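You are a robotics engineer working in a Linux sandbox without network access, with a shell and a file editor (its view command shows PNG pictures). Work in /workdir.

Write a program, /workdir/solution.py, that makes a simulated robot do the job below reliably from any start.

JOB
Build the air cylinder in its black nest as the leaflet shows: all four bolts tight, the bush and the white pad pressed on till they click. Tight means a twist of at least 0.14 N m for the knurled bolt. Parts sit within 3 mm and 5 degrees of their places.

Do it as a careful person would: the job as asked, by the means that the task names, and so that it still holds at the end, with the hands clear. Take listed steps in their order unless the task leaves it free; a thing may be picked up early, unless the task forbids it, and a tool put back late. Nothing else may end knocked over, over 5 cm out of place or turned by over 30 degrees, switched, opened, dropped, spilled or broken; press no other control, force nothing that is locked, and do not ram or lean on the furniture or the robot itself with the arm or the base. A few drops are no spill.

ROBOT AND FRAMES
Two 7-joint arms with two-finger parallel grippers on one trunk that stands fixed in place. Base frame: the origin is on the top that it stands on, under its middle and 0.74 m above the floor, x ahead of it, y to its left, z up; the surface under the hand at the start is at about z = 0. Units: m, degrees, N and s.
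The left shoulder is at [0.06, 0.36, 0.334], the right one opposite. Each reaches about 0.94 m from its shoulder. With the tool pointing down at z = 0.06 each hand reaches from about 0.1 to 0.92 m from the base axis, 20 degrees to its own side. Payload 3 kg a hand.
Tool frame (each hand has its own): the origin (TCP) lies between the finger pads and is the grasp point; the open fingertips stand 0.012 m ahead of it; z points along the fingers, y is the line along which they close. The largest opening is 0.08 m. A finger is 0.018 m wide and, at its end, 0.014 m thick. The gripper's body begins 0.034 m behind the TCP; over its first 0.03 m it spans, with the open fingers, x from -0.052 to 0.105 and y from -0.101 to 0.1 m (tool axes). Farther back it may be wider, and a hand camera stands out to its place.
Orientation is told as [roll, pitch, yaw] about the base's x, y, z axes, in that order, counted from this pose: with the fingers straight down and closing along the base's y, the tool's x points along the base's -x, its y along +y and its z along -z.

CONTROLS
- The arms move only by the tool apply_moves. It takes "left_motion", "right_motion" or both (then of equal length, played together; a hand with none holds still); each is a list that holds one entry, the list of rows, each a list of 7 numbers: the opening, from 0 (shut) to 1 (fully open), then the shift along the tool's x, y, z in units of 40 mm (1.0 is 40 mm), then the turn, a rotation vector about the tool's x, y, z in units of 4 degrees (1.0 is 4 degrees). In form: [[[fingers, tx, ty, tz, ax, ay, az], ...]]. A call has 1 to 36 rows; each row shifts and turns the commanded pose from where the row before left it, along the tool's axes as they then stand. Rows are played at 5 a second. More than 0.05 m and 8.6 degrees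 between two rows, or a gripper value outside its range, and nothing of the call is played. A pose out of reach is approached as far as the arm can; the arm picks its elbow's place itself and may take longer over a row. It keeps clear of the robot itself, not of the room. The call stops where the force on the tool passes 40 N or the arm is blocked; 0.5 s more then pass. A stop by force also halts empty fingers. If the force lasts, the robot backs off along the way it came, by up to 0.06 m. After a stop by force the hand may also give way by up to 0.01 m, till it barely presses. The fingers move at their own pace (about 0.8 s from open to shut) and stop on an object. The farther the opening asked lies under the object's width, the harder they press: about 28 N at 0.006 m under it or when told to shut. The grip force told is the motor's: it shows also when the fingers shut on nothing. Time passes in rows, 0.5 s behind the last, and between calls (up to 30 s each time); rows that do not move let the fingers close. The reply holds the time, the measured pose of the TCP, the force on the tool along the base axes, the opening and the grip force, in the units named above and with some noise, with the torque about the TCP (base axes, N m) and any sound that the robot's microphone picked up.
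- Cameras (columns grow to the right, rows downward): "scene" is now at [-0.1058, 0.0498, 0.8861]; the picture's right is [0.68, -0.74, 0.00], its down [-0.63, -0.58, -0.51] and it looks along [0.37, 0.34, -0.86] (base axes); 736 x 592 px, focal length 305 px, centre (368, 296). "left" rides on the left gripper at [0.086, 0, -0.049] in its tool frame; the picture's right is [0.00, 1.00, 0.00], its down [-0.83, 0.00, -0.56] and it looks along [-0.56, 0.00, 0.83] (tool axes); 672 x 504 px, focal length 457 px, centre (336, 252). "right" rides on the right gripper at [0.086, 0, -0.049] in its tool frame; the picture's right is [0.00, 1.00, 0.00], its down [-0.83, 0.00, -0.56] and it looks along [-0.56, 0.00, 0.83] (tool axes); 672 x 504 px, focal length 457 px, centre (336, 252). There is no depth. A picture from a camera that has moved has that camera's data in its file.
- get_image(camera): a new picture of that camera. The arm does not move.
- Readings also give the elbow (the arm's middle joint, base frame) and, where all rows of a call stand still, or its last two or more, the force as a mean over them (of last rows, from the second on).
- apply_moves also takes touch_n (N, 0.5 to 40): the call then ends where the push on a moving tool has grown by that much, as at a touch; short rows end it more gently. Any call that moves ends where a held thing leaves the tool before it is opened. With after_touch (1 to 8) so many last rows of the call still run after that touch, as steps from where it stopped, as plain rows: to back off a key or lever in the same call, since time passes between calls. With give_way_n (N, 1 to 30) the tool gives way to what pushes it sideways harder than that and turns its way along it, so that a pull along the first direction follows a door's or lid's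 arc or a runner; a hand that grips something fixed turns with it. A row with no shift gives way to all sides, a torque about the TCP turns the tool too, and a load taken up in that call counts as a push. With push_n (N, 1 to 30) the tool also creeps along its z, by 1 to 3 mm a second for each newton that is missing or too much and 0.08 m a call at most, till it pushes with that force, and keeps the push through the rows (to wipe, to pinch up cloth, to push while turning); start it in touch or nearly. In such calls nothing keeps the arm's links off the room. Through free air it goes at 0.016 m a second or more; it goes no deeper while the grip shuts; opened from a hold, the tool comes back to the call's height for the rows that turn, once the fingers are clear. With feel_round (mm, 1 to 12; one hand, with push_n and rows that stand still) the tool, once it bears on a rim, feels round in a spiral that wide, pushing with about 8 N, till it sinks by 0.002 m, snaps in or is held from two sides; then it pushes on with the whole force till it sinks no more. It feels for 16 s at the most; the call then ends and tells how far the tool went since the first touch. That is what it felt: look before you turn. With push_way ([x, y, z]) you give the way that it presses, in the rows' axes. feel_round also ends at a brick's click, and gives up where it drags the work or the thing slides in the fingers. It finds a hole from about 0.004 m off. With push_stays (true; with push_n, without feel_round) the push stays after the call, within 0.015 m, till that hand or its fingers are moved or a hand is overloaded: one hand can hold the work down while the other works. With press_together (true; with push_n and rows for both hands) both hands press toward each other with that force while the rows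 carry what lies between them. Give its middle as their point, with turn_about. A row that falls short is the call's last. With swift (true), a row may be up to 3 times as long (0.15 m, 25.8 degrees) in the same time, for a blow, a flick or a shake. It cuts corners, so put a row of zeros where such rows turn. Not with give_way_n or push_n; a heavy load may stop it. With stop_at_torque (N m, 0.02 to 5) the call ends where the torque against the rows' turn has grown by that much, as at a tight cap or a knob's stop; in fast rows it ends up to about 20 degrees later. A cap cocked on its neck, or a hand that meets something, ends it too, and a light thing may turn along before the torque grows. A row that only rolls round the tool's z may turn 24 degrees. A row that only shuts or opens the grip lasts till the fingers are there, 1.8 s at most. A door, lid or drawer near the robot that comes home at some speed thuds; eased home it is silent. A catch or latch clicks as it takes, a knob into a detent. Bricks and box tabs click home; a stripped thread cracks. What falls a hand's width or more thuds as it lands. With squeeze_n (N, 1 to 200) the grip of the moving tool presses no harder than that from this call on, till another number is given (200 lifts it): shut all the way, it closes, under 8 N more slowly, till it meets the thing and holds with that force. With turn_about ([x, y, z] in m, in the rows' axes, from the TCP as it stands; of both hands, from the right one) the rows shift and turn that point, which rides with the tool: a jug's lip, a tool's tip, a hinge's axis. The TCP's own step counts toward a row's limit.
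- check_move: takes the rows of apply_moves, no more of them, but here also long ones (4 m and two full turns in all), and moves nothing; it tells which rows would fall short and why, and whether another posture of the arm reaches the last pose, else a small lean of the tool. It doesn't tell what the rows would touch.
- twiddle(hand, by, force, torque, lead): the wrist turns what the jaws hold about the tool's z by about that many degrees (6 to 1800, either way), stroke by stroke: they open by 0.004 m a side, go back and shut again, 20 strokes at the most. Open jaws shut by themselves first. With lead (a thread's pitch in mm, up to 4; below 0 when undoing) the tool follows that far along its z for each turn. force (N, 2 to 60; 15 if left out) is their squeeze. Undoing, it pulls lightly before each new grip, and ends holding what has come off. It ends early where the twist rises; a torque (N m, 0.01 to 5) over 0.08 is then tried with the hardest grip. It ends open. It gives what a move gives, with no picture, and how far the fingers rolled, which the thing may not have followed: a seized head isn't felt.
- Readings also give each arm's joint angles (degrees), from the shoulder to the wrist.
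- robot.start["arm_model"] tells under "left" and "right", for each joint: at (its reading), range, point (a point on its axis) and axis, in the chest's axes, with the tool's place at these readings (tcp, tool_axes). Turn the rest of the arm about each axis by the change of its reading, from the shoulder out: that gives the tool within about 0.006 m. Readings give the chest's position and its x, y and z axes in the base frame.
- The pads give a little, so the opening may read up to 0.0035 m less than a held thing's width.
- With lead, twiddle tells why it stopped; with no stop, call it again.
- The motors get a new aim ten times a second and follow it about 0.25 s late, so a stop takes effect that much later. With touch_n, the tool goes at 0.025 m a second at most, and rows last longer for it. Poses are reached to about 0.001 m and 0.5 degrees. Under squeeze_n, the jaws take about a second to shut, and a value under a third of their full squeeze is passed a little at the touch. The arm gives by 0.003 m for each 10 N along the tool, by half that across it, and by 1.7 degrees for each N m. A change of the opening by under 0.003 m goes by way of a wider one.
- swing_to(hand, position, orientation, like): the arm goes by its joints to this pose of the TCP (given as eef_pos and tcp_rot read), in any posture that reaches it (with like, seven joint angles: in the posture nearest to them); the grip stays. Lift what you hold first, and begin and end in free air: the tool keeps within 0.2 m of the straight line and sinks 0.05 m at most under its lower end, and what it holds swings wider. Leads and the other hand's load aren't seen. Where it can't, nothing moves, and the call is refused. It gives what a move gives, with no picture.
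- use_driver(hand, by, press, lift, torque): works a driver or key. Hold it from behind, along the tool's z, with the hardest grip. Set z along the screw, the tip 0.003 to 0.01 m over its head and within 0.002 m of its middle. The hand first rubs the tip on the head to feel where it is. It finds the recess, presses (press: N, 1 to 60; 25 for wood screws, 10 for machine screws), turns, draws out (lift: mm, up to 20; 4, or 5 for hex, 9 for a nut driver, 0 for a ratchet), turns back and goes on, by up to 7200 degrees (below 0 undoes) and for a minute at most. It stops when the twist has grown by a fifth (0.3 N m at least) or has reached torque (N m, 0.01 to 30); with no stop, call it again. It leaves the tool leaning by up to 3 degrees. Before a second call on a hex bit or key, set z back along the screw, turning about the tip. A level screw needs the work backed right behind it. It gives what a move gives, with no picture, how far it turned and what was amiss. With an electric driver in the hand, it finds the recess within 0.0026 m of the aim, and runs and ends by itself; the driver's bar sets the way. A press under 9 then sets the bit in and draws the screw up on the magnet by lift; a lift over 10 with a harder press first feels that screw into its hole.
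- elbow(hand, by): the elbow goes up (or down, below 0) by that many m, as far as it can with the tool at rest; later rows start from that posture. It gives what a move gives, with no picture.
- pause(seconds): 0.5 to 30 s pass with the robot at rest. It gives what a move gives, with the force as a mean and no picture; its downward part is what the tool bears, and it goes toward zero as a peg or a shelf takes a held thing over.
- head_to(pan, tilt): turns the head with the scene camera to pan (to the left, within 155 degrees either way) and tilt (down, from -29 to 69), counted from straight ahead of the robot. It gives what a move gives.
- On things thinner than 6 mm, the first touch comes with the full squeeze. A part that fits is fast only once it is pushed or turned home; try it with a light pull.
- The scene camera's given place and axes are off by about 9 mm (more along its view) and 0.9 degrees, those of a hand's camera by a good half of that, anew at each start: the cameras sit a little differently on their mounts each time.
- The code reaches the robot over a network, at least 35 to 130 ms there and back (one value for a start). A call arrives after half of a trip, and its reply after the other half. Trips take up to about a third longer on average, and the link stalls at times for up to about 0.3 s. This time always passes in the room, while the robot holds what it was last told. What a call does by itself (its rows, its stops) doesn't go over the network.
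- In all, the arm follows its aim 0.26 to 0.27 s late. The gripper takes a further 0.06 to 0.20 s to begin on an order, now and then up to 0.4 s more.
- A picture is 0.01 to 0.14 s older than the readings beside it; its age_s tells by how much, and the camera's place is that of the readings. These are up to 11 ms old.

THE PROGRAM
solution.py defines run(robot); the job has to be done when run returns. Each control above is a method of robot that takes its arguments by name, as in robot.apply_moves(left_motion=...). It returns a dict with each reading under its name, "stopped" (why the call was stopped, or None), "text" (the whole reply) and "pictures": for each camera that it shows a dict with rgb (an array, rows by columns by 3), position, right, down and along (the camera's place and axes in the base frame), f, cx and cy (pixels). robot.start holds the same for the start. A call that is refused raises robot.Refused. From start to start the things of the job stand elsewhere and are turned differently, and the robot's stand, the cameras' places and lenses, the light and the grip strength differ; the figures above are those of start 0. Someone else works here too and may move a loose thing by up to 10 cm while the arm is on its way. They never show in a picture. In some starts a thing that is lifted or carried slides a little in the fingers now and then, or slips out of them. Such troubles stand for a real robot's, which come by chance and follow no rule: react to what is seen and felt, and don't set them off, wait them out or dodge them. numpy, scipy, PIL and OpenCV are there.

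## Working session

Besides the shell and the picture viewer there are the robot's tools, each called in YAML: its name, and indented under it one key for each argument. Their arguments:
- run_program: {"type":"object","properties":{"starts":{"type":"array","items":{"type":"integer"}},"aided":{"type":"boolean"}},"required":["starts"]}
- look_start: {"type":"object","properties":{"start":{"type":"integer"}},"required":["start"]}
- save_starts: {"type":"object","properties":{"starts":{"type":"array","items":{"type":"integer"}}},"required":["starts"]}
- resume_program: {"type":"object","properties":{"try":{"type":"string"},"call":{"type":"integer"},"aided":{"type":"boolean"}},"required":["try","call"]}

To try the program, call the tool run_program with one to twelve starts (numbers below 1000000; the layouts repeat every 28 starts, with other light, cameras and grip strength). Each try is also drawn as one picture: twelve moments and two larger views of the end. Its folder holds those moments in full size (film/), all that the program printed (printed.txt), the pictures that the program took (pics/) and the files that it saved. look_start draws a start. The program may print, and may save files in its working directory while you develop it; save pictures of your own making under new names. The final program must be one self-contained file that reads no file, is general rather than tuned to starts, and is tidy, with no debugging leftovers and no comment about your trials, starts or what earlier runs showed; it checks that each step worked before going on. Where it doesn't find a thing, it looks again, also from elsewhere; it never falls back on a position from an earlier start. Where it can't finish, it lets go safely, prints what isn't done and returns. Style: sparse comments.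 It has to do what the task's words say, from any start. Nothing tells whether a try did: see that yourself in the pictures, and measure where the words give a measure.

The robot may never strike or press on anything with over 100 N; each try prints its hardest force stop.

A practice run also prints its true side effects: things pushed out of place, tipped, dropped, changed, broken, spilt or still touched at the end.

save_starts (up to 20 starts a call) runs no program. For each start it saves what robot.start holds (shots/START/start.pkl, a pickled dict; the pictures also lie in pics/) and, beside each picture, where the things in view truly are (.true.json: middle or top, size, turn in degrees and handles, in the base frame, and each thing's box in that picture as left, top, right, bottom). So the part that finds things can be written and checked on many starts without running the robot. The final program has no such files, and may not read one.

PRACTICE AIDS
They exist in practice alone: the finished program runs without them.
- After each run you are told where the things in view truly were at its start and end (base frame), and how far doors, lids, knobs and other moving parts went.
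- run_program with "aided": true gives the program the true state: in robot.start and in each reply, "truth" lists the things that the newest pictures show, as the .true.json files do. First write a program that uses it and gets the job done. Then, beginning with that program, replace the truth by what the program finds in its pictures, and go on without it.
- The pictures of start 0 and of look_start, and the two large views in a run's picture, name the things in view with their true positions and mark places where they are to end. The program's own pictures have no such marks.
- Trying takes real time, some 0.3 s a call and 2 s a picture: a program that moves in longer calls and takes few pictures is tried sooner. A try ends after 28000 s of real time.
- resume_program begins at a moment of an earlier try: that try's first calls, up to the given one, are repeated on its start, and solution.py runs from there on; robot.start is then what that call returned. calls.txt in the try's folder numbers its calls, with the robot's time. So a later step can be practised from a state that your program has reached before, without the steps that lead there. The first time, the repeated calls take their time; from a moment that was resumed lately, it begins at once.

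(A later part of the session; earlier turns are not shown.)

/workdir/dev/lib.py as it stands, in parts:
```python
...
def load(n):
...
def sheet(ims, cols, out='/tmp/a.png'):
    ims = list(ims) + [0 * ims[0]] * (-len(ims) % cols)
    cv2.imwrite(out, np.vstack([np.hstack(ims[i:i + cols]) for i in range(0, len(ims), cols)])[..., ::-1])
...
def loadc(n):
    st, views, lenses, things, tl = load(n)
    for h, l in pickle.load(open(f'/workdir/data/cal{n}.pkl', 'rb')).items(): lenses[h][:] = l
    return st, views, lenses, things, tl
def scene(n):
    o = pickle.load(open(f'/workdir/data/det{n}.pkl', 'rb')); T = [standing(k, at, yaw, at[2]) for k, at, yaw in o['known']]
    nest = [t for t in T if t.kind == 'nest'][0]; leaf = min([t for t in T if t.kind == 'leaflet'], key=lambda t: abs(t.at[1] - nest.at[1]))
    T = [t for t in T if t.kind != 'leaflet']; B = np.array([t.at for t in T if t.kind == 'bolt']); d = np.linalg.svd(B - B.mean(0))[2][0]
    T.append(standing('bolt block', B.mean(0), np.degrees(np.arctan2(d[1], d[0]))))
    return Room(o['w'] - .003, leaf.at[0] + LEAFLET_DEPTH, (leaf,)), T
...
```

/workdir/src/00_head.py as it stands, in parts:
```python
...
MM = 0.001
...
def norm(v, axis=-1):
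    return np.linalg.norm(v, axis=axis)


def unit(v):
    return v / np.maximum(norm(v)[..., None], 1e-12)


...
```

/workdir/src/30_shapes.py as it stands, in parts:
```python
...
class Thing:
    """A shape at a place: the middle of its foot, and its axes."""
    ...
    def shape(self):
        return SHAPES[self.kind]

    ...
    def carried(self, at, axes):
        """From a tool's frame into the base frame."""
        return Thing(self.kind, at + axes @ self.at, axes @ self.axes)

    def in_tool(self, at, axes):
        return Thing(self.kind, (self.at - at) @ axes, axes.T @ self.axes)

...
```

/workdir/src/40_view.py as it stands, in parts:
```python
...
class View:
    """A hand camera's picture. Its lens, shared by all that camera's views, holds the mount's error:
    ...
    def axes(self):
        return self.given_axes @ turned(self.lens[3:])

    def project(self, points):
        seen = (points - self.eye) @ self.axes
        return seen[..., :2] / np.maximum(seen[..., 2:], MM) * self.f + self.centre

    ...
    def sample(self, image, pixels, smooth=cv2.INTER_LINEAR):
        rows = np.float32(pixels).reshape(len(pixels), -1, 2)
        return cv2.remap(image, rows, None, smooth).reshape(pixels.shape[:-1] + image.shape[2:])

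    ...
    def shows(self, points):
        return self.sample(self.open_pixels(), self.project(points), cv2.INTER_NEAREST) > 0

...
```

```bash
cd /workdir && cat src/80_job.py dev/hook.py dev/mk.sh dev/lg.sh dev/lib.py
```

```text
# ---------------------------------------------------------------- the job

@dataclass
class Step:
    """Heights of the part's foot in mm: where it ends, where the hand lets go, and where it first meets the work."""
    kind: str
    guide: str
    seat: float
    release: float
    meets: float
    corner: int = None


STEPS = [
    Step("rear head", "nest", 8, 8, 18),
    Step("cushion ring", "rear head", 22, 28, 28),
    Step("barrel", "rear head", 26, 26, 32),
    Step("piston", "barrel", 32, 32, 96),
    Step("magnet ring", "piston", 46, 110, 144),
    Step("spring", "piston", 55, 84, 144),
    Step("front head", "piston", 90, 90, 144),
    Step("bush", "piston", 100, 100, 144),
    *[Step("bolt", "front head", 10, 10, 112, corner) for corner in range(4)],
    Step("wiper ring", "piston", 121, 132, 144),
    Step("pad", "piston", 130, 130, 144),
]
HOVER = 0.07


class Job:
    def __init__(self, robot):
        readings = dict(robot.start)
        self.arms = {hand: Arm(robot, hand, readings) for hand in HANDS}
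        reach = np.vstack([arm.balls() for arm in self.arms.values()])
        reach = (reach[:, :2] + reach[:, 3:]).max(0)
        self.base = Room(reach[1], reach[0] + 0.02, blocks=(block((0.55, 0), LEAFLET_HEIGHT + 0.02, (0.3, 1)),))
        self.things, self.built = [], {}

    def other(self, hand):
        return self.arms[HANDS[hand == "left"]]

    def room(self, hand, without=(), parked=False):
        other = self.other(hand)
        balls = np.c_[arm_balls(other.hand, PARKED if parked else other.q), ARM_R + 0.01]
        blocks = [b for thing in self.things if thing not in without for b in thing.blocks()]
        return replace(self.base, blocks=(*self.base.blocks, *blocks), balls=np.vstack([MAST, balls]))

    def swing(self, hand, posture):
        other = self.other(hand)
        if np.abs(other.q - PARKED).max() > 6:
            other.swing(PARKED, self.room(other.hand))
        self.arms[hand].swing(posture, self.room(hand))

    def look(self, hand):
        return self.arms[hand].picture(np.vstack([MAST, self.other(hand).balls()]))

    def views_from(self, hand, places):
        """Pictures from those of the camera places (x, y, z, yaw, pitch) that the arm reaches."""
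        views = []
        for *eye, yaw, pitch in places:
            axes = tool_axes(yaw, pitch)
            q = postures(hand, eye - axes @ CAMERA_AT, axes, 4.0)
            if len(q):
                cost = (strain(q) + crowding(self.room(hand, parked=True).spare(hand, q), 0.02)
                        + norm(q - self.arms[hand].q) / 90)
                if np.isfinite(cost.min()):
                    self.swing(hand, q[cost.argmin()])
                    views.append(self.look(hand))
        return views

    def survey(self):
        for arm in self.arms.values():
            arm.go(arm.at + 0.1 * UP - 0.3 * max(arm.at[0] - 0.4, 0) * vec(1, 0, 0))
        views = self.views_from("left", [(0.28, 0.36, 0.48, 0, 34)])
        for x, yaw, pitch in (0.34, -60, 5), (0.3, 20, 24), (0.25, 0, 34):
            self.base.left_wall = wall = max(table_edge(views) - 0.015, self.base.left_wall)
            views += self.views_from("left", [(x, wall - 0.16, 0.45, yaw, pitch)])
        views += self.views_from("left", [(0.37, wall - 0.36, 0.44, 0, 44), (0.34, wall - 0.56, 0.42, 60, 5),
                                          (0.25, 0.12, 0.48, 0, 34)])
        views += self.views_from("right", [(0.3, -0.42, 0.5, 0, 34), (0.25, -0.1, 0.48, 0, 34), (0.32, 0.2, 0.48, 0, 34),
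                                           (0.34, 0.22, 0.42, -40, 5), (0.39, 0.1, 0.44, 20, 44),
                                           (0.36, 0, 0.42, 70, 5)])
        calibrate(views, [arm.lens for arm in self.arms.values()])
        wall = table_edge(views)
        nest = candidates("nest", views, (0.05, 0.6), (-0.3, wall))[0][1]
        leaflet = candidates("leaflet", views, (0.3, 0.65), (nest.at[1] - 0.35, wall))[0][1]
        self.base = Room(wall - 3 * MM, leaflet.at[0] + LEAFLET_DEPTH, (leaflet,))
        self.things, self.built = [nest], {"nest": nest}
        for kind in list(LOOKS)[2:]:
            count = sum(step.kind == kind for step in STEPS)
            found = candidates(kind, views, (0.02, 0.62), (nest.at[1] - 0.52, wall), (leaflet,), self.things,
                               count + 2, BOLT_FOOT * (kind == "bolt"))
            self.things += [pair[1] for pair in found[:count]]
        bolts = np.array([thing.at for thing in self.things if thing.kind == "bolt"])
        row = np.linalg.svd(bolts - bolts.mean(0))[2][0]
        self.things.append(standing("bolt block", bolts.mean(0), np.degrees(np.arctan2(row[1], row[0]))))
        self.base.clutter = clutter_field(clutter_heights(views, replace(self.room("left"), balls=MAST)))

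    def goal(self, step, height):
        guide = self.built.get("rear head", self.built["nest"])
        offset = np.zeros(3) if step.corner is None else vec(BOLT_HOLES[step.corner], 0) * MM
        return standing(step.kind, guide.at + guide.axes @ offset, guide.yaw, height * MM)

    def plan(self, step, part):
        goal = self.goal(step, step.release)
        rise = max(thing.top[2] for thing in self.built.values()) + 0.025 - goal.at[2]
        best, limit = None, np.inf
        for grip, hand in itertools.product(grips(part.kind), HANDS):
            put = best_stance(hand, self.room(hand, [part, *self.built.values()], True), grip,
                              [(*grip.tool_for(goal, spin), grip.cost) for spin in spins(part.kind)], rise, limit)
            take = put and best_stance(hand, self.room(hand, [part], True), grip,
                                       [(*grip.tool_for(part, spin), put.cost) for spin in spins(part.kind)], HOVER, limit)
            if take:
                best, limit = (take, put), take.cost
        return best

    def take(self, part, stance):
        arm, grip = self.arms[stance.hand], stance.grip
        arm.grip(FULL_OPENING)
        self.swing(arm.hand, stance.posture)
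        seen, contrast = fit(part, [self.look(arm.hand)], level(3 * MM, 3 * ("head" in part.kind)), [t for t in self.things if t is not part])
        turn = seen.axes @ part.axes.T
        at, axes = seen.at + turn @ (stance.at - part.at), turn @ stance.axes
        arm.opening = grip.width + FINGER_PLAY
        arm.go(at + 0.012 * UP + HOLDS[part.kind][0] * MM * UP, axes)
        arm.go(at, axes, touch_n=6)
        arm.settle(at, axes)
        arm.held = seen.in_tool(arm.at, arm.axes)
        arm.held.at[1] -= arm.held.middle[1]
        arm.grip(0)
        self.things.remove(part)
        arm.go(arm.at + stance.rise * UP, axes, speed=0.06)
        self.check_held(arm, self.look(arm.hand))

    def check_held(self, arm, view):
        held = arm.held.carried(view.tcp, view.tool)
        x, y, z = view.tool.T
        doubts = twists([2 * MM * x, 1 * MM * z, 0.7 * MM * y], [3 * y, 1 * x, 1 * z])[[0, 3, 1, 2, 4, 5]]
        doubts[:, :3] += np.cross(np.radians(doubts[:, 3:]), held.middle - view.tcp)
        held, contrast = fit(held, [view], doubts, self.things)
        arm.held = held.in_tool(view.tcp, view.tool)
        return held

    def put(self, step, stance):
        arm = self.arms[stance.hand]
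        self.swing(arm.hand, stance.posture)
        for above in (8, 3):
            view = self.look(arm.hand)
            held = self.check_held(arm, view)
            guide = self.built[step.guide]
            seen, contrast = fit(guide, [view], level(2.5 * MM, 2 * (step.guide not in ("piston", "barrel"))), [t for t in self.things if t is not guide] + [held])
            guide.at, guide.axes = seen.at, seen.axes
            goal = self.goal(step, step.meets + above)
            offset = np.zeros(3) if step.corner is None else vec(BOLT_HOLES[step.corner], 0) * MM
            goal.at[:2] = (guide.top + guide.axes @ offset)[:2]
            spin = wrap(goal.yaw - held.yaw, 90) * ("head" in step.kind)
            axes = rz(spin) @ turned(np.degrees(np.cross(held.axis, UP))) @ view.tool
            at = goal.at - axes @ arm.held.at
            arm.settle(at, axes, lever=arm.held.at[2])
        self.look(arm.hand)
        reply = arm.go(at + (step.release - 4 * (step.release == step.seat) - step.meets - above) * MM * UP, axes, speed=0.02, touch_n=5)
        if step.release == step.seat:
            self.look(arm.hand)
            reply = arm.play([np.zeros(6)] * 10, push_n=25 if step.kind in ("bush", "pad") else 8, push_way=(-UP @ arm.axes).tolist())
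        self.look(arm.hand)
        if step.kind == "bolt":
            for _ in range(2):
                reply = arm.call("twiddle", hand=arm.hand, by=1800, force=20, torque=0.17, lead=1.0)
        done = arm.load
        arm.grip(arm.width + 0.008)
        arm.held = None
        arm.go(stance.at + stance.rise * UP)
        done = standing(step.kind, done.at, goal.yaw, step.seat * MM)
        self.things.append(done)
        self.built[step.kind + str(step.corner or "")] = done
        self.look(arm.hand)

    def do(self, step):
        part = next(t for t in self.things if t.kind == step.kind and t not in self.built.values())
        take, put = self.plan(step, part)
        self.take(part, take)
        self.put(step, put)


def run(robot):
    job = Job(robot)
    job.survey()
    for step in STEPS:
        job.do(step)


# ======== development hooks
import pickle, time, traceback, sys, os
np.set_printoptions(suppress=True, precision=1, linewidth=200)
_log = open('log.txt', 'w'); _rec = open('rec.pkl', 'wb'); _N = [0]; _V = [0]; _last = {}
def LOG(*a): print(*a, file=_log, flush=True)
def REC(*a): pickle.dump(a, _rec); _rec.flush()
def _t(t): return (t.kind, t.at.copy(), t.axes.copy())
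def _s(t): return f'{t.kind} {t.at*1000} yaw {t.yaw:.1f} lean {np.degrees(t.axis[:2])}'
class Proxy:
    def __init__(s, r): s.r = r; s.start = r.start; s.Refused = r.Refused
    def __getattr__(s, name):
        def f(**k):
            _N[0] += 1
            try: rep = getattr(s.r, name)(**k)
            except s.r.Refused as e: LOG(_N[0], name, 'REFUSED', e, k.get('like') and np.round(k['like'])); raise
            h = k.get('hand') or k.get('camera') or ('left' if 'left_motion' in k else 'right' if 'right_motion' in k else None)
            if name == 'get_image': _last['truth'] = rep.get('truth'); return rep
            if not h: return rep
            std = ('stopped', 'text', 'clock', 'pictures', 'truth', 'chest', 'head pan', 'left_', 'right_', 'left joints', 'right joints')
            extra = {a: b for a, b in rep.items() if not a.startswith(std)}
            q = np.array(rep[h + '_joint angles']); rows = k.pop(h + '_motion', None)
            arg = f"dq {np.abs(q - k['like']).max():.0f}" if name == 'swing_to' else str({a: np.round(b, 2).tolist() for a, b in k.items() if a != 'hand'})[1:-1]
            if rows: r = np.array(rows[0]); arg += f' o{r[-1,0]*80:.0f} d{r[:,1:4].sum(0)*40} r{r[:,4:].sum(0)*4}'
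            LOG(f"  {_N[0]} {rep['clock']:.0f}s {name[:5]} {h[0]} {arg} -> {np.array(rep[h+'_eef_pos'])*1000} {np.array(rep[h+'_tcp_rot'])} F{np.array(rep[h+'_force'])} w{rep[h+'_width']*1000:.1f} q{q.round().astype(int)}", (rep['stopped'] or '')[:110], extra or '')
            return rep
        return f
_view0 = View.__init__
def _view(s, picture, lens, opening, balls):
    _view0(s, picture, lens, opening, balls); s.id = _N[0]
    REC('view', s.id, dict(picture, rgb=cv2.imencode('.png', s.rgb)[1]), lens.copy(), opening, balls, _last.get('truth'))
View.__init__ = _view
_fit0 = fit
def fit(thing, views, doubts, others=(), **k):
    r = _fit0(thing, views, doubts, others, **k)
    if len(views) < 5 and thing.kind != 'pads':
        REC('fit', _t(thing), [v.id for v in views], doubts, [_t(o) for o in others], _t(r[0]), r[1], sys._getframe(1).f_code.co_name)
        tr = [t for t in _last.get('truth') or [] if t['name'].endswith(thing.kind)]
        tr = min(tr, key=lambda t: norm(t['centre'] - r[0].middle)) if tr else None
        LOG('fit', sys._getframe(1).f_code.co_name, [v.id for v in views], _s(r[0]), 'moved', (r[0].at - thing.at) * 1000, f'c {r[1]:.2f}', f"TRUE {np.array(tr['centre'])*1000} z{tr['foot_top_z']} yaw {tr['yaw']} tilt {tr['tilt']}" if tr else '')
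    return r
def _trace(name):
    f0 = getattr(Job, name)
    def f(s, *a, **k):
        LOG('>>', name, *[_s(x) if isinstance(x, Thing) else f'stance {x.hand} {x.at*1000} {Rotation.from_matrix(x.axes @ DOWN).as_euler("xyz", degrees=True)} q{x.posture.round()} cost {x.cost:.1f}' if isinstance(x, Stance) else x if isinstance(x, (Step, str)) else '' for x in a])
        try: return f0(s, *a, **k)
        except Trouble as e: LOG('!! TROUBLE in', name, e); raise
    setattr(Job, name, f)
for _n in ('take', 'put', 'set_down', 'tighten', 'search', 'press', 'verify', 'drag', 'nudge'):
    if hasattr(Job, _n): _trace(_n)
def _dump(job):
    b = job.base
    return dict(base=(b.left_wall, b.front_wall, [_t(l) for l in b.leaflets], np.float16(b.clutter)), things=[_t(t) for t in job.things], built={k: job.things.index(t) for k, t in job.built.items()},
                arms={h: (a.lens, a.bias, a.opening) for h, a in job.arms.items()}, calls=_N[0])
_do0, _survey0, _run0 = Job.do, Job.survey, run
def _do(s, step):
    k = STEPS.index(step)
    if k < _last.get('from', 0): return
    pickle.dump(_dump(s), open(f'state{k}.pkl', 'wb')); LOG(f'==== step {k} {step.kind} after call {_N[0]} real {time.time() - _last["t0"]:.0f}')
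    if k > UNTIL: raise SystemExit
    return _do0(s, step)
def _survey(s):
    if not RESUME:
        _survey0(s); REC('lens', {h: a.lens for h, a in s.arms.items()}); LOG('lens', *[a.lens * [1e3, 1e3, 1e3, 10, 10, 10] for a in s.arms.values()]); return
    d = pickle.load(open(f'/workdir/runs/{RESUME[0]}/state{RESUME[1]}.pkl', 'rb')); _last['from'] = RESUME[1]; _N[0] = d['calls']
    b = d['base']; s.base = Room(b[0], b[1], tuple(Thing(*l) for l in b[2]), clutter=np.float32(b[3])); s.things = [Thing(*t) for t in d['things']]; s.built = {k: s.things[i] for k, i in d['built'].items()}
    for h, a in s.arms.items(): a.lens, a.bias, a.opening = d['arms'][h]
Job.do, Job.survey = _do, _survey
def run(robot):
    _last['t0'] = time.time()
    try: _run0(Proxy(robot))
    except SystemExit: pass
    except Exception: LOG(traceback.format_exc()); print(traceback.format_exc()[-300:])
    LOG('END real', time.time() - _last['t0'])
#!/bin/bash
# mk.sh [until] [resume_dir step] ; mk.sh final
cd /workdir
if [ "$1" = final ]; then cat src/*.py > solution.py; else
{ cat src/*.py dev/hook.py; echo "UNTIL = ${1:-99}"; if [ -n "$2" ]; then echo "RESUME = ('$2', $3)"; else echo "RESUME = None"; fi; [ -n "$4" ] && cat $4; } > solution.py; fi
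python -m pyflakes solution.py 2>/dev/null | grep -v -E "redefinition|os'"; python -m py_compile solution.py
#!/bin/bash
# lg.sh rundir regex [width]
grep -E "$2" /workdir/runs/$1/log.txt | sed -E -e 's/"(left|right) joints allow[^]]*\],? ?//' -e 's/\{\}//' -e 's/  */ /g' -e 's/\[ /[/g' -e 's/\. /  /g' -e 's/\.\]/]/g' -e 's/  */ /g' -e 's/ \]/]/g' -e 's/ r\[[^]]*\]//' -e "s/, 'push_way': \[[^]]*\]//" -e 's/stopped in row ([0-9]+) \([a-z ]*\): the force on the tool changed[^{]*/TOUCH /' -e 's/ lean \[0 0\]//' -e "s/'//g" | { if [ -z "$Q" ]; then sed -E 's/( w[0-9.]+) q\[[^]]*\]/\1/'; else cat; fi; } | cut -c1-${3:-220}
import glob, pickle, time, sys
for _f in sorted(glob.glob('/workdir/src/*.py')): exec(compile(open(_f).read(), _f, 'exec'))
np.set_printoptions(suppress=True, precision=2, linewidth=170)
NAMES = {'cylinder barrel': 'barrel', 'return spring': 'spring', 'guide bush': 'bush', 'knurled bolt': 'bolt', 'clamp pad': 'pad'}
def rot_of(r, h): return Rotation.from_euler('xyz', r[h + '_tcp_rot'], degrees=True).as_matrix() @ DOWN
_a = np.radians(34.09)
MOUNT0 = np.array([[0, 1, 0], [-np.cos(_a), 0, -np.sin(_a)], [-np.sin(_a), 0, np.cos(_a)]]).T
def truth_things(tl):
    out = []
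    for t in tl:
        k = NAMES.get(t['name'], t['name'])
        if k not in SHAPES: continue
        c = np.array(t['centre']); yaw = t['yaw']
        if k == 'rear head': yaw = yaw + 90; c = c + rz(yaw) @ vec(.0075, 0, 0)
        th = standing(k, c, yaw, t['foot_top_z'][0])
        if not any(o.kind == k and norm(o.at - th.at) < .01 for o in out): out.append(th)
    return out
def load(n):
    st, S = pickle.load(open(f'/workdir/data/s{n}.pkl', 'rb'))
    lenses = {h: np.zeros(6) for h in HANDS}; views = []; tl = list(st['truth'])
    for h, p, t, r in S:
        o = HANDS[h == 'left']
        balls = np.vstack([MAST, np.c_[arm_balls(h, np.array(r[h + '_joint angles'])), ARM_R][:len(BALL_R)], np.c_[arm_balls(o, PARKED), ARM_R]])
        v = View(p, lenses[h], r[h + '_width'], balls); v.hand = h; views.append(v); tl += t
    for h in HANDS:
        b = np.mean([v.tcp - r[h + '_eef_pos'] for v, (g, p, t, r) in zip(views, S) if g == h], 0)
        for v in views:
            if v.hand == h: v.tcp -= b; v.given_at -= b
    return st, views, lenses, truth_things(tl), tl
def crop(view, things, others=(), size=400, pad=1.3, draw=True, centre=None, half=None, gam=.6):
    c = view.project(things[0].middle if centre is None else centre); h = (half or things[0].size * pad) * view.f / ((things[0].middle - view.eye) @ view.axes[:, 2])
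    g = np.linspace(-h, h, size); uv = np.stack(np.meshgrid(c[0] - g, c[1] - g), -1)
    im = view.sample(view.rgb, uv, cv2.INTER_CUBIC); im = np.uint8(255 * (im / 255) ** gam)
    if draw:
        for t in things:
            for p in (c + h - Edges(t, view, [o for o in [*others, *things] if o is not t], 0).pixels) / (2 * h) * (size - 1):
                cv2.circle(im, tuple(np.int32(p * 16)), 12, (255, 0, 255), -1, cv2.LINE_AA, 4)
    return im
def sheet(ims, cols, out='/tmp/a.png'):
    ims = list(ims) + [0 * ims[0]] * (-len(ims) % cols)
    cv2.imwrite(out, np.vstack([np.hstack(ims[i:i + cols]) for i in range(0, len(ims), cols)])[..., ::-1])
def label(im, s):
    im = np.ascontiguousarray(im); cv2.putText(im, str(s), (3, 12), 0, .42, (255, 255, 0), 1); return im
def loadc(n):
    st, views, lenses, things, tl = load(n)
    for h, l in pickle.load(open(f'/workdir/data/cal{n}.pkl', 'rb')).items(): lenses[h][:] = l
    return st, views, lenses, things, tl
def scene(n):
    o = pickle.load(open(f'/workdir/data/det{n}.pkl', 'rb')); T = [standing(k, at, yaw, at[2]) for k, at, yaw in o['known']]
    nest = [t for t in T if t.kind == 'nest'][0]; leaf = min([t for t in T if t.kind == 'leaflet'], key=lambda t: abs(t.at[1] - nest.at[1]))
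    T = [t for t in T if t.kind != 'leaflet']; B = np.array([t.at for t in T if t.kind == 'bolt']); d = np.linalg.svd(B - B.mean(0))[2][0]
    T.append(standing('bolt block', B.mean(0), np.degrees(np.arctan2(d[1], d[0]))))
    return Room(o['w'] - .003, leaf.at[0] + LEAFLET_DEPTH, (leaf,)), T
assert np.allclose(MOUNT0, CAMERA_AXES)
```

```bash
cd /workdir; ls runs/017_start112 runs/017_start112/film; ls runs | tail -5
```

```text
runs/017_start112:
calls.txt
film
film.png
log.txt
pics
printed.txt
rec.pkl
solution.py
state0.pkl
state1.pkl
state2.pkl
state3.pkl
state4.pkl
state5.pkl
state6.pkl
state7.pkl
state8.pkl
state9.pkl

runs/017_start112/film:
00_0s.png
01_23s.png
02_44s.png
03_90s.png
04_112s.png
05_141s.png
06_176s.png
07_219s.png
08_272s.png
09_377s.png
10_464s.png
11_558s.png
015_start136
016_start137
016_start139
017_start112
017_start121
```

View /workdir/start0/pics/000_scene.png

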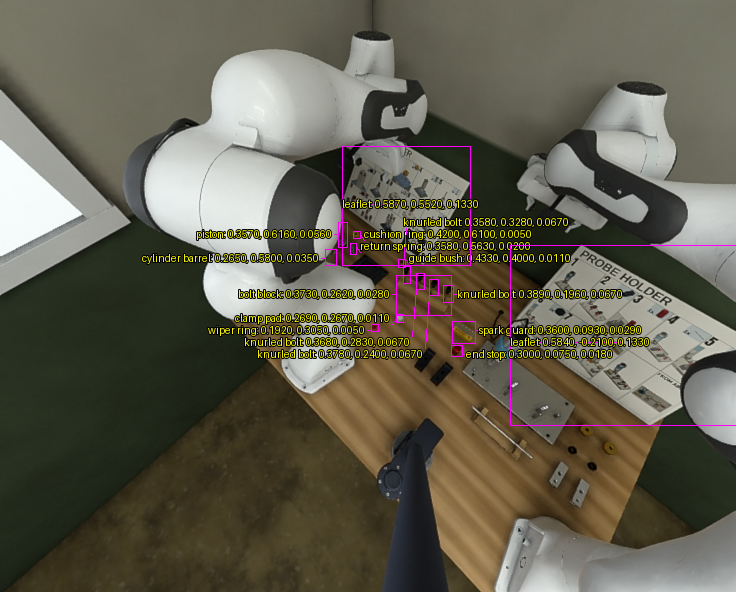

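View /workdir/runs/017_start112/film.png

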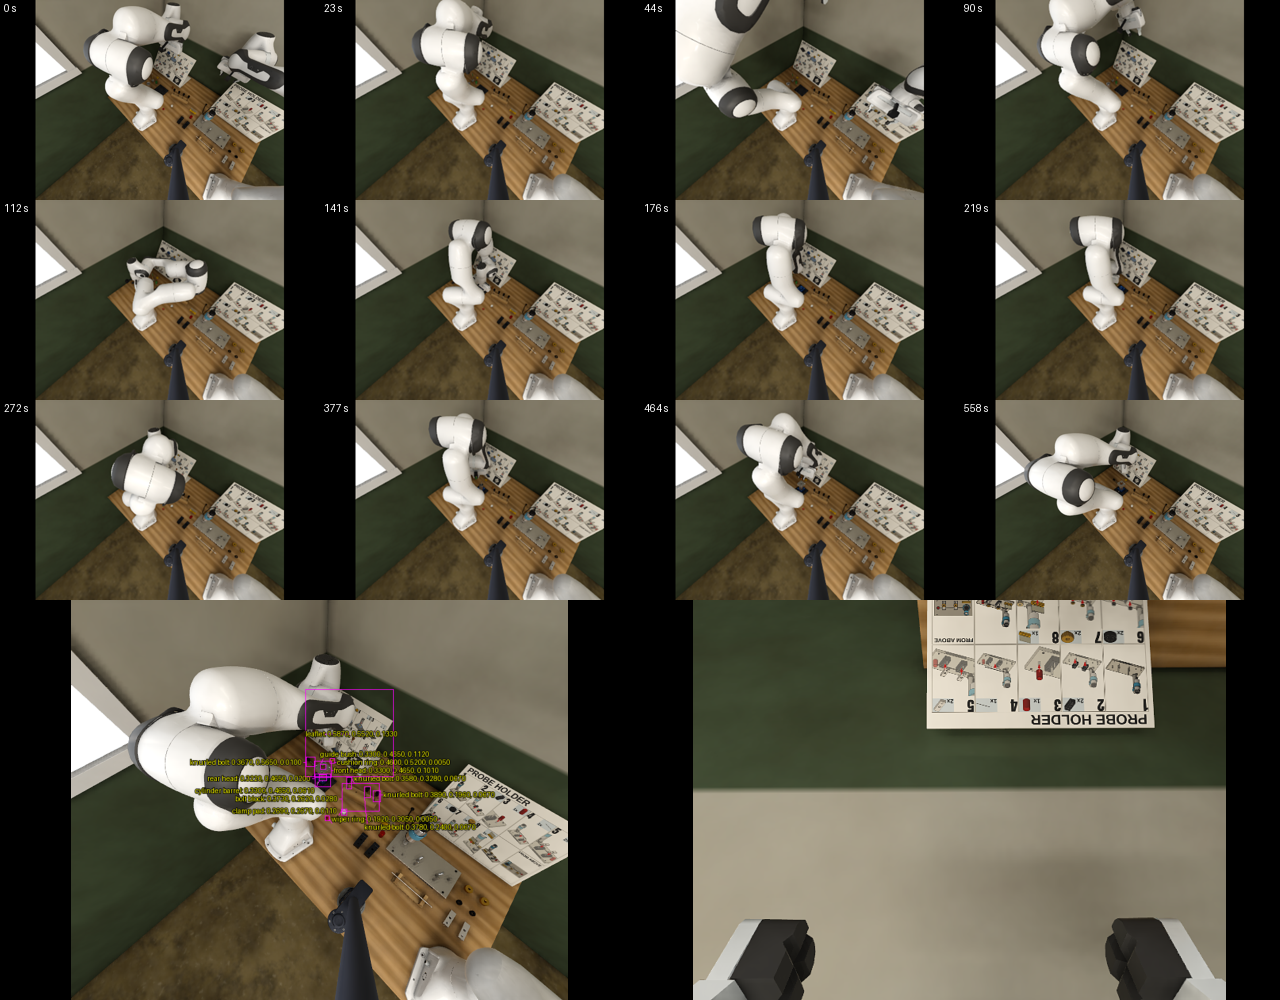

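```bash
cd /workdir && cat runs/017_start112/printed.txt | cut -c1-400 | head -40; cat dev/plan0.py; Q=1 dev/lg.sh 017_start121 . | head -30
```

```text
exec(open('/workdir/dev/lib.py').read())
SEAT={"rear head":(8,50),"cushion ring":(28,50),"barrel":(26,40),"piston":(32,85),"magnet ring":(100,70),"spring":(75,90),"front head":(90,75),"bush":(100,70),"bolt":(10,120),"wiper ring":(133,40),"pad":(130,40)}
for n in map(int,sys.argv[1:]):
    base,T=scene(n); base.clutter=clutter_field(pickle.load(open(f'/workdir/data/H{n}.pkl','rb'))); nest=T[0]; t0=time.time(); out=[]
    def room(h,skip): return replace(base,blocks=[b for t in T if t not in skip for b in t.blocks()],balls=np.vstack([MAST,np.c_[arm_balls(HANDS[h=='left'],PARKED),ARM_R+.01]]))
    for k in SEAT:
        for i,t in enumerate([t for t in T if t.kind==k]):
            goal=standing(k,nest.at+(vec(BOLT_HOLES[i],0)*MM if k=='bolt' else 0),nest.yaw,SEAT[k][0]*MM)
            best=(np.inf,); bp=(np.inf,); bq=(np.inf,)
            for g in grips(k):
                for h in HANDS:
                    if g.cost>=best[0]: continue
                    a=best_stance(h,room(h,[t]),g,[(*g.tool_for(t,s),0) for s in spins(k)],.07,best[0]-g.cost)
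                    b=best_stance(h,room(h,[t,nest]),g,[(*g.tool_for(goal,s),0) for s in spins(k)],SEAT[k][1]*MM,best[0]-g.cost)
                    p=round(np.degrees(np.arcsin(g.held.axis[0])))
                    if a: bp=min(bp,(a.cost+g.cost/2,h[0],p))
                    if b: bq=min(bq,(b.cost+g.cost,h[0],p))
                    if a and b: best=min(best,(a.cost+b.cost+g.cost,h[0],p))
            f=lambda b:'NONE' if len(b)<2 else f'{b[1]}{b[2] or ""}:{b[0]:.1f}'
            out.append(f(best) if best[0]<bp[0]+bq[0]+2.5 else f'[{f(bp)}>{f(bq)}]')
            T.remove(t)
    print(n,nest.at[:2],*out,round(time.time()-t0))
 1 2s apply l o80 d[0 0 -100] -> [344.7 392.8 395.8] [0 -0.1 0] F[-0.3 -1.1 0.5] w80.4 q[5 -52 -8 152 -7 79 1] 
 2 3s apply r o80 d[63.4 0 -100] -> [547.1 13.4 438.3] [0 0 0] F[0 -0.1 -0.4] w79.8 q[31 10 7 91 -1 80 38] 
 3 4s swing r dq 2 -> [541.2 -81 533.9] [1.2 -3.9 0] F[1 0 0.1] w79.8 q[27 -2 4 92 -1 86 30] 
 4 6s swing r dq 1 -> [504.3 -170.5 613.7] [1.5 -7.8 -0.3] F[0.5 -0.2 -0.5] w79.8 q[18 -14 5 94 0 92 23] 
 5 7s swing r dq 0 -> [441.9 -252.6 677.8] [1.7 -12.1 -0.5] F[-0.8 -0.3 -0.1] w79.8 q[12 -26 3 96 0 98 15] 
 6 8s swing r dq 0 -> [360.4 -315.4 722.3] [1.2 -15.9 -0.4] F[-0.5 -0.6 -0.6] w79.8 q[6 -38 2 98 0 104 8] 
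 7 10s swing r dq 0 -> [265.9 -359 745.9] [0.1 -20 0.1] F[-0.3 -0.3 -0.1] w79.8 q[0 -50 0 100 0 110 0] 
Traceback (most recent call last):
 File "solution.py", line 1318, in run
 try: _run0(Proxy(robot))
 ~~~~~^^^^^^^^^^^^^^
 File "solution.py", line 1244, in run
 job.survey()
 ~~~~~~~~~~^^
 File "solution.py", line 1311, in _survey
 _survey0(s); REC(lens, {h: a.lens for h, a in s.arms.items()}); LOG(lens, *[a.lens * [1e3, 1e3, 1e3, 10, 10, 10] for a in s.arms.values()]); return
 ~~~~~~~~^^^
 File "solution.py", line 1131, in survey
 views = self.views_from("left", [(0.28, 0.36, 0.48, 0, 34)])
 File "solution.py", line 1124, in views_from
 self.swing(hand, q[cost.argmin()])
 ~~~~~~~~~~^^^^^^^^^^^^^^^^^^^^^^^^
 File "solution.py", line 1109, in swing
 self.arms[hand].swing(posture, self.room(hand))
 ~~~~~~~~~~~~~~~~~~~~~^^^^^^^^^^^^^^^^^^^^^^^^^^
 File "solution.py", line 1038, in swing
 raise Trouble(f"the {self.hand} arm finds no clear way")
<run_path>.Trouble: the left arm finds no clear way
END real 10.61940622329712
```

```bash
cd /workdir && ls runs | head -40; ls pics | head; cat > /tmp/lf.py <<'E'
exec(open('/workdir/dev/lib.py').read())
best=[]
ims=[]
for n in (0,9):
    st,views,lenses,things,tl=loadc(n)
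    base,T=scene(n); leaf=base.leaflets[0]
    u,v=np.meshgrid(np.linspace(1,0,700),np.linspace(.5,-.5,900),indexing='ij')
    P=leaf.at+np.stack([u*.19,v*.42,u*.265],-1)@leaf.axes.T
    sc=[(v.shows(P).mean()/norm(v.eye-P.mean((0,1))),i) for i,v in enumerate(views)]
    v=views[max(sc)[1]]
    ims.append(v.sample(v.rgb,v.project(P),cv2.INTER_CUBIC))
sheet(ims,2)
E
OMP_NUM_THREADS=1 python /tmp/lf.py
```

```text
002_start1
004_start0
005_start0
005_start28
006_start1
006_start6
007_start6
008_start26
009_start24
010_start26
011_start26
012_start24
012_start26
013_start112
013_start131
013_start138
014_start113
014_start114
014_start115
014_start116
014_start117
014_start118
014_start119
014_start120
014_start121
014_start122
014_start123
014_start124
015_start123
015_start125
015_start126
015_start127
015_start128
015_start129
015_start130
015_start132
015_start133
015_start134
015_start135
015_start136
```

View /tmp/a.png

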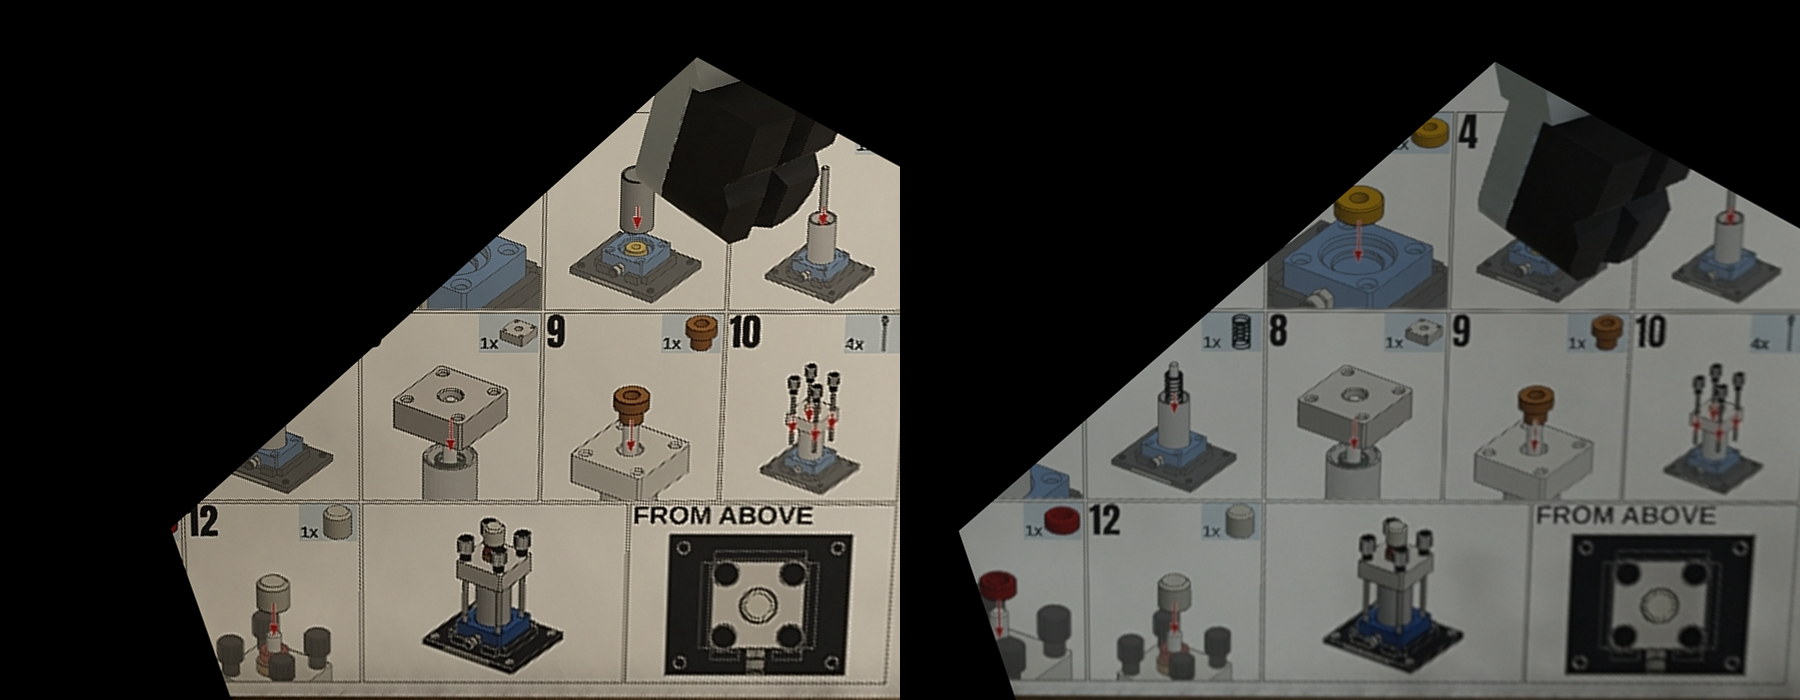

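```bash
cd /workdir && cat >> dev/lib.py <<'E'
def rec(run):
    V, F, L = {}, [], None
    f = open(f'/workdir/runs/{run}/rec.pkl', 'rb')
    while True:
        try: a = pickle.load(f)
        except Exception: break
        if a[0] == 'view': V[a[1]] = a
        elif a[0] == 'fit': F.append(dict(thing=Thing(*a[1]), ids=a[2], doubts=a[3], others=[Thing(*o) for o in a[4]], res=Thing(*a[5]), c=a[6], caller=a[7]))
        elif a[0] == 'lens': L = a[1]
    class Lazy(dict):
        def __missing__(s, i):
            a = V[i]; v = View(dict(a[2], rgb=cv2.imdecode(a[2]['rgb'], 1)), a[3], a[4], a[5]); v.id = i; v.truth = a[6]; s[i] = v; return v
    Z = Lazy(); Z.ids = list(V); Z.raw = V
    return Z, F, L
E
cat > /tmp/b.py <<'E'
exec(open('/workdir/dev/lib.py').read())
V,F,L=rec('017_start112')
fs=[f for f in F if f['thing'].kind=='bolt' and f['caller']=='check_held']
ims=[]
for f in fs:
    v=V[f['ids'][0]]; print(v.id,f['c'])
    ims.append(np.uint8(255*(v.rgb/255)**.7))
ims.append(np.uint8(255*(V[[i for i in V.ids if i>v.id][0]].rgb/255)**.7))
sheet(ims,2)
E
OMP_NUM_THREADS=1 python /tmp/b.py
```

```text
452 0.4240763979241419
457 0.4864402835504134
463 0.5417005434247202
```

View /tmp/a.png

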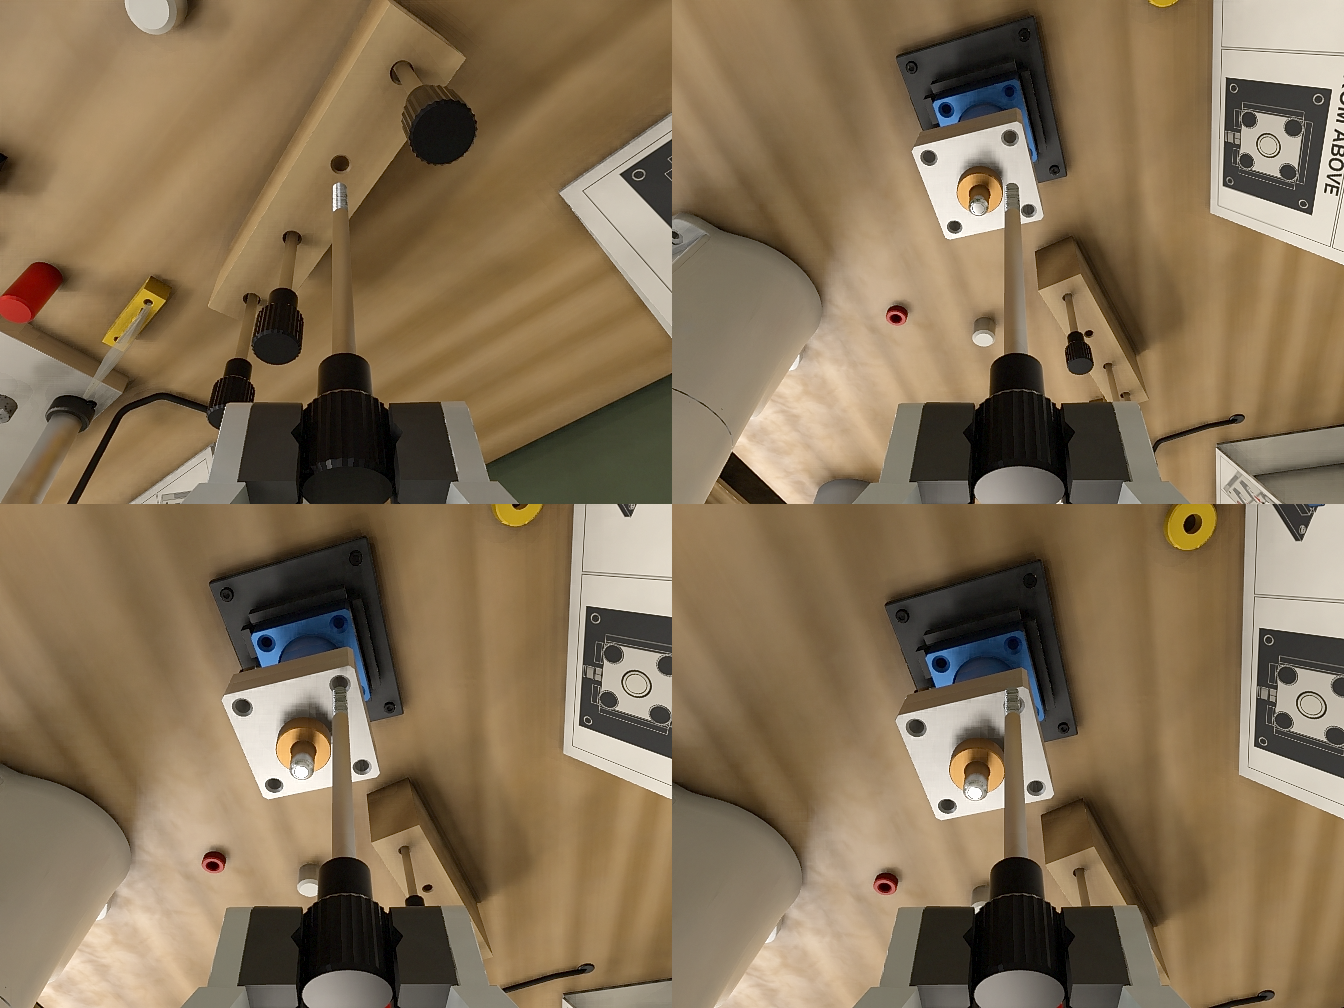

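```bash
cd /workdir && cat > /tmp/b.py <<'E'
exec(open('/workdir/dev/lib.py').read())
V,F,L=rec('017_start112')
fs=[f for f in F if f['thing'].kind=='bolt']
for f in fs: print(f['caller'],f['ids'],f['thing'].in_tool(V[f['ids'][0]].tcp,V[f['ids'][0]].tool).at*1000,f['thing'].at*1000)
v=V[452]; f=fs[1]; v0=V[fs[0]['ids'][0]]
def side(v,t,z0=-8,z1=130,s=8):
    a=unit(np.cross(t.axis,v.eye-t.middle)); z,w=np.meshgrid(np.arange(z0,z1,1/s),np.arange(-13,13,1/s))
    P=t.at+MM*(z[...,None]*t.axis+w[...,None]*a); im=np.uint8(255*(v.sample(v.rgb,v.project(P),cv2.INTER_CUBIC)/255)**.5)
    for k in range(0,z1,2):
        x=int((k-z0)*s); cv2.line(im,(x,0),(x,16 if k%10==0 else 7),(255,255,0),1)
        if k%10==0: cv2.putText(im,str(k),(x+2,26),0,.4,(255,255,0))
    for k,r in zip(t.shape.bodies[0].heights/MM,t.shape.bodies[0].radii/MM):
        for sg in (1,-1): cv2.circle(im,(int((k-z0)*s),int((13+sg*r)*s)),2,(255,0,255),-1)
    return im
ims=[side(v,f['thing']),side(V[457],f['thing'].in_tool(v.tcp,v.tool).carried(V[457].tcp,V[457].tool)),side(v0,fs[0]['res'])]
for o in f['others']:
    if o.kind=='bolt': ims.append(side(v,o))
sheet(ims,1)
E
OMP_NUM_THREADS=1 python /tmp/b.py
```

```text
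take [441] [ -0.45   0.5  189.14] [367.5  283.64   6.  ]
check_held [452] [  0.55  -0.32 119.6 ] [367.08 282.79  76.98]
check_held [457] [ -0.95  -0.24 119.93] [351.29 486.2  168.38]
check_held [463] [ -1.08  -0.37 120.09] [350.62 486.33 120.06]
```

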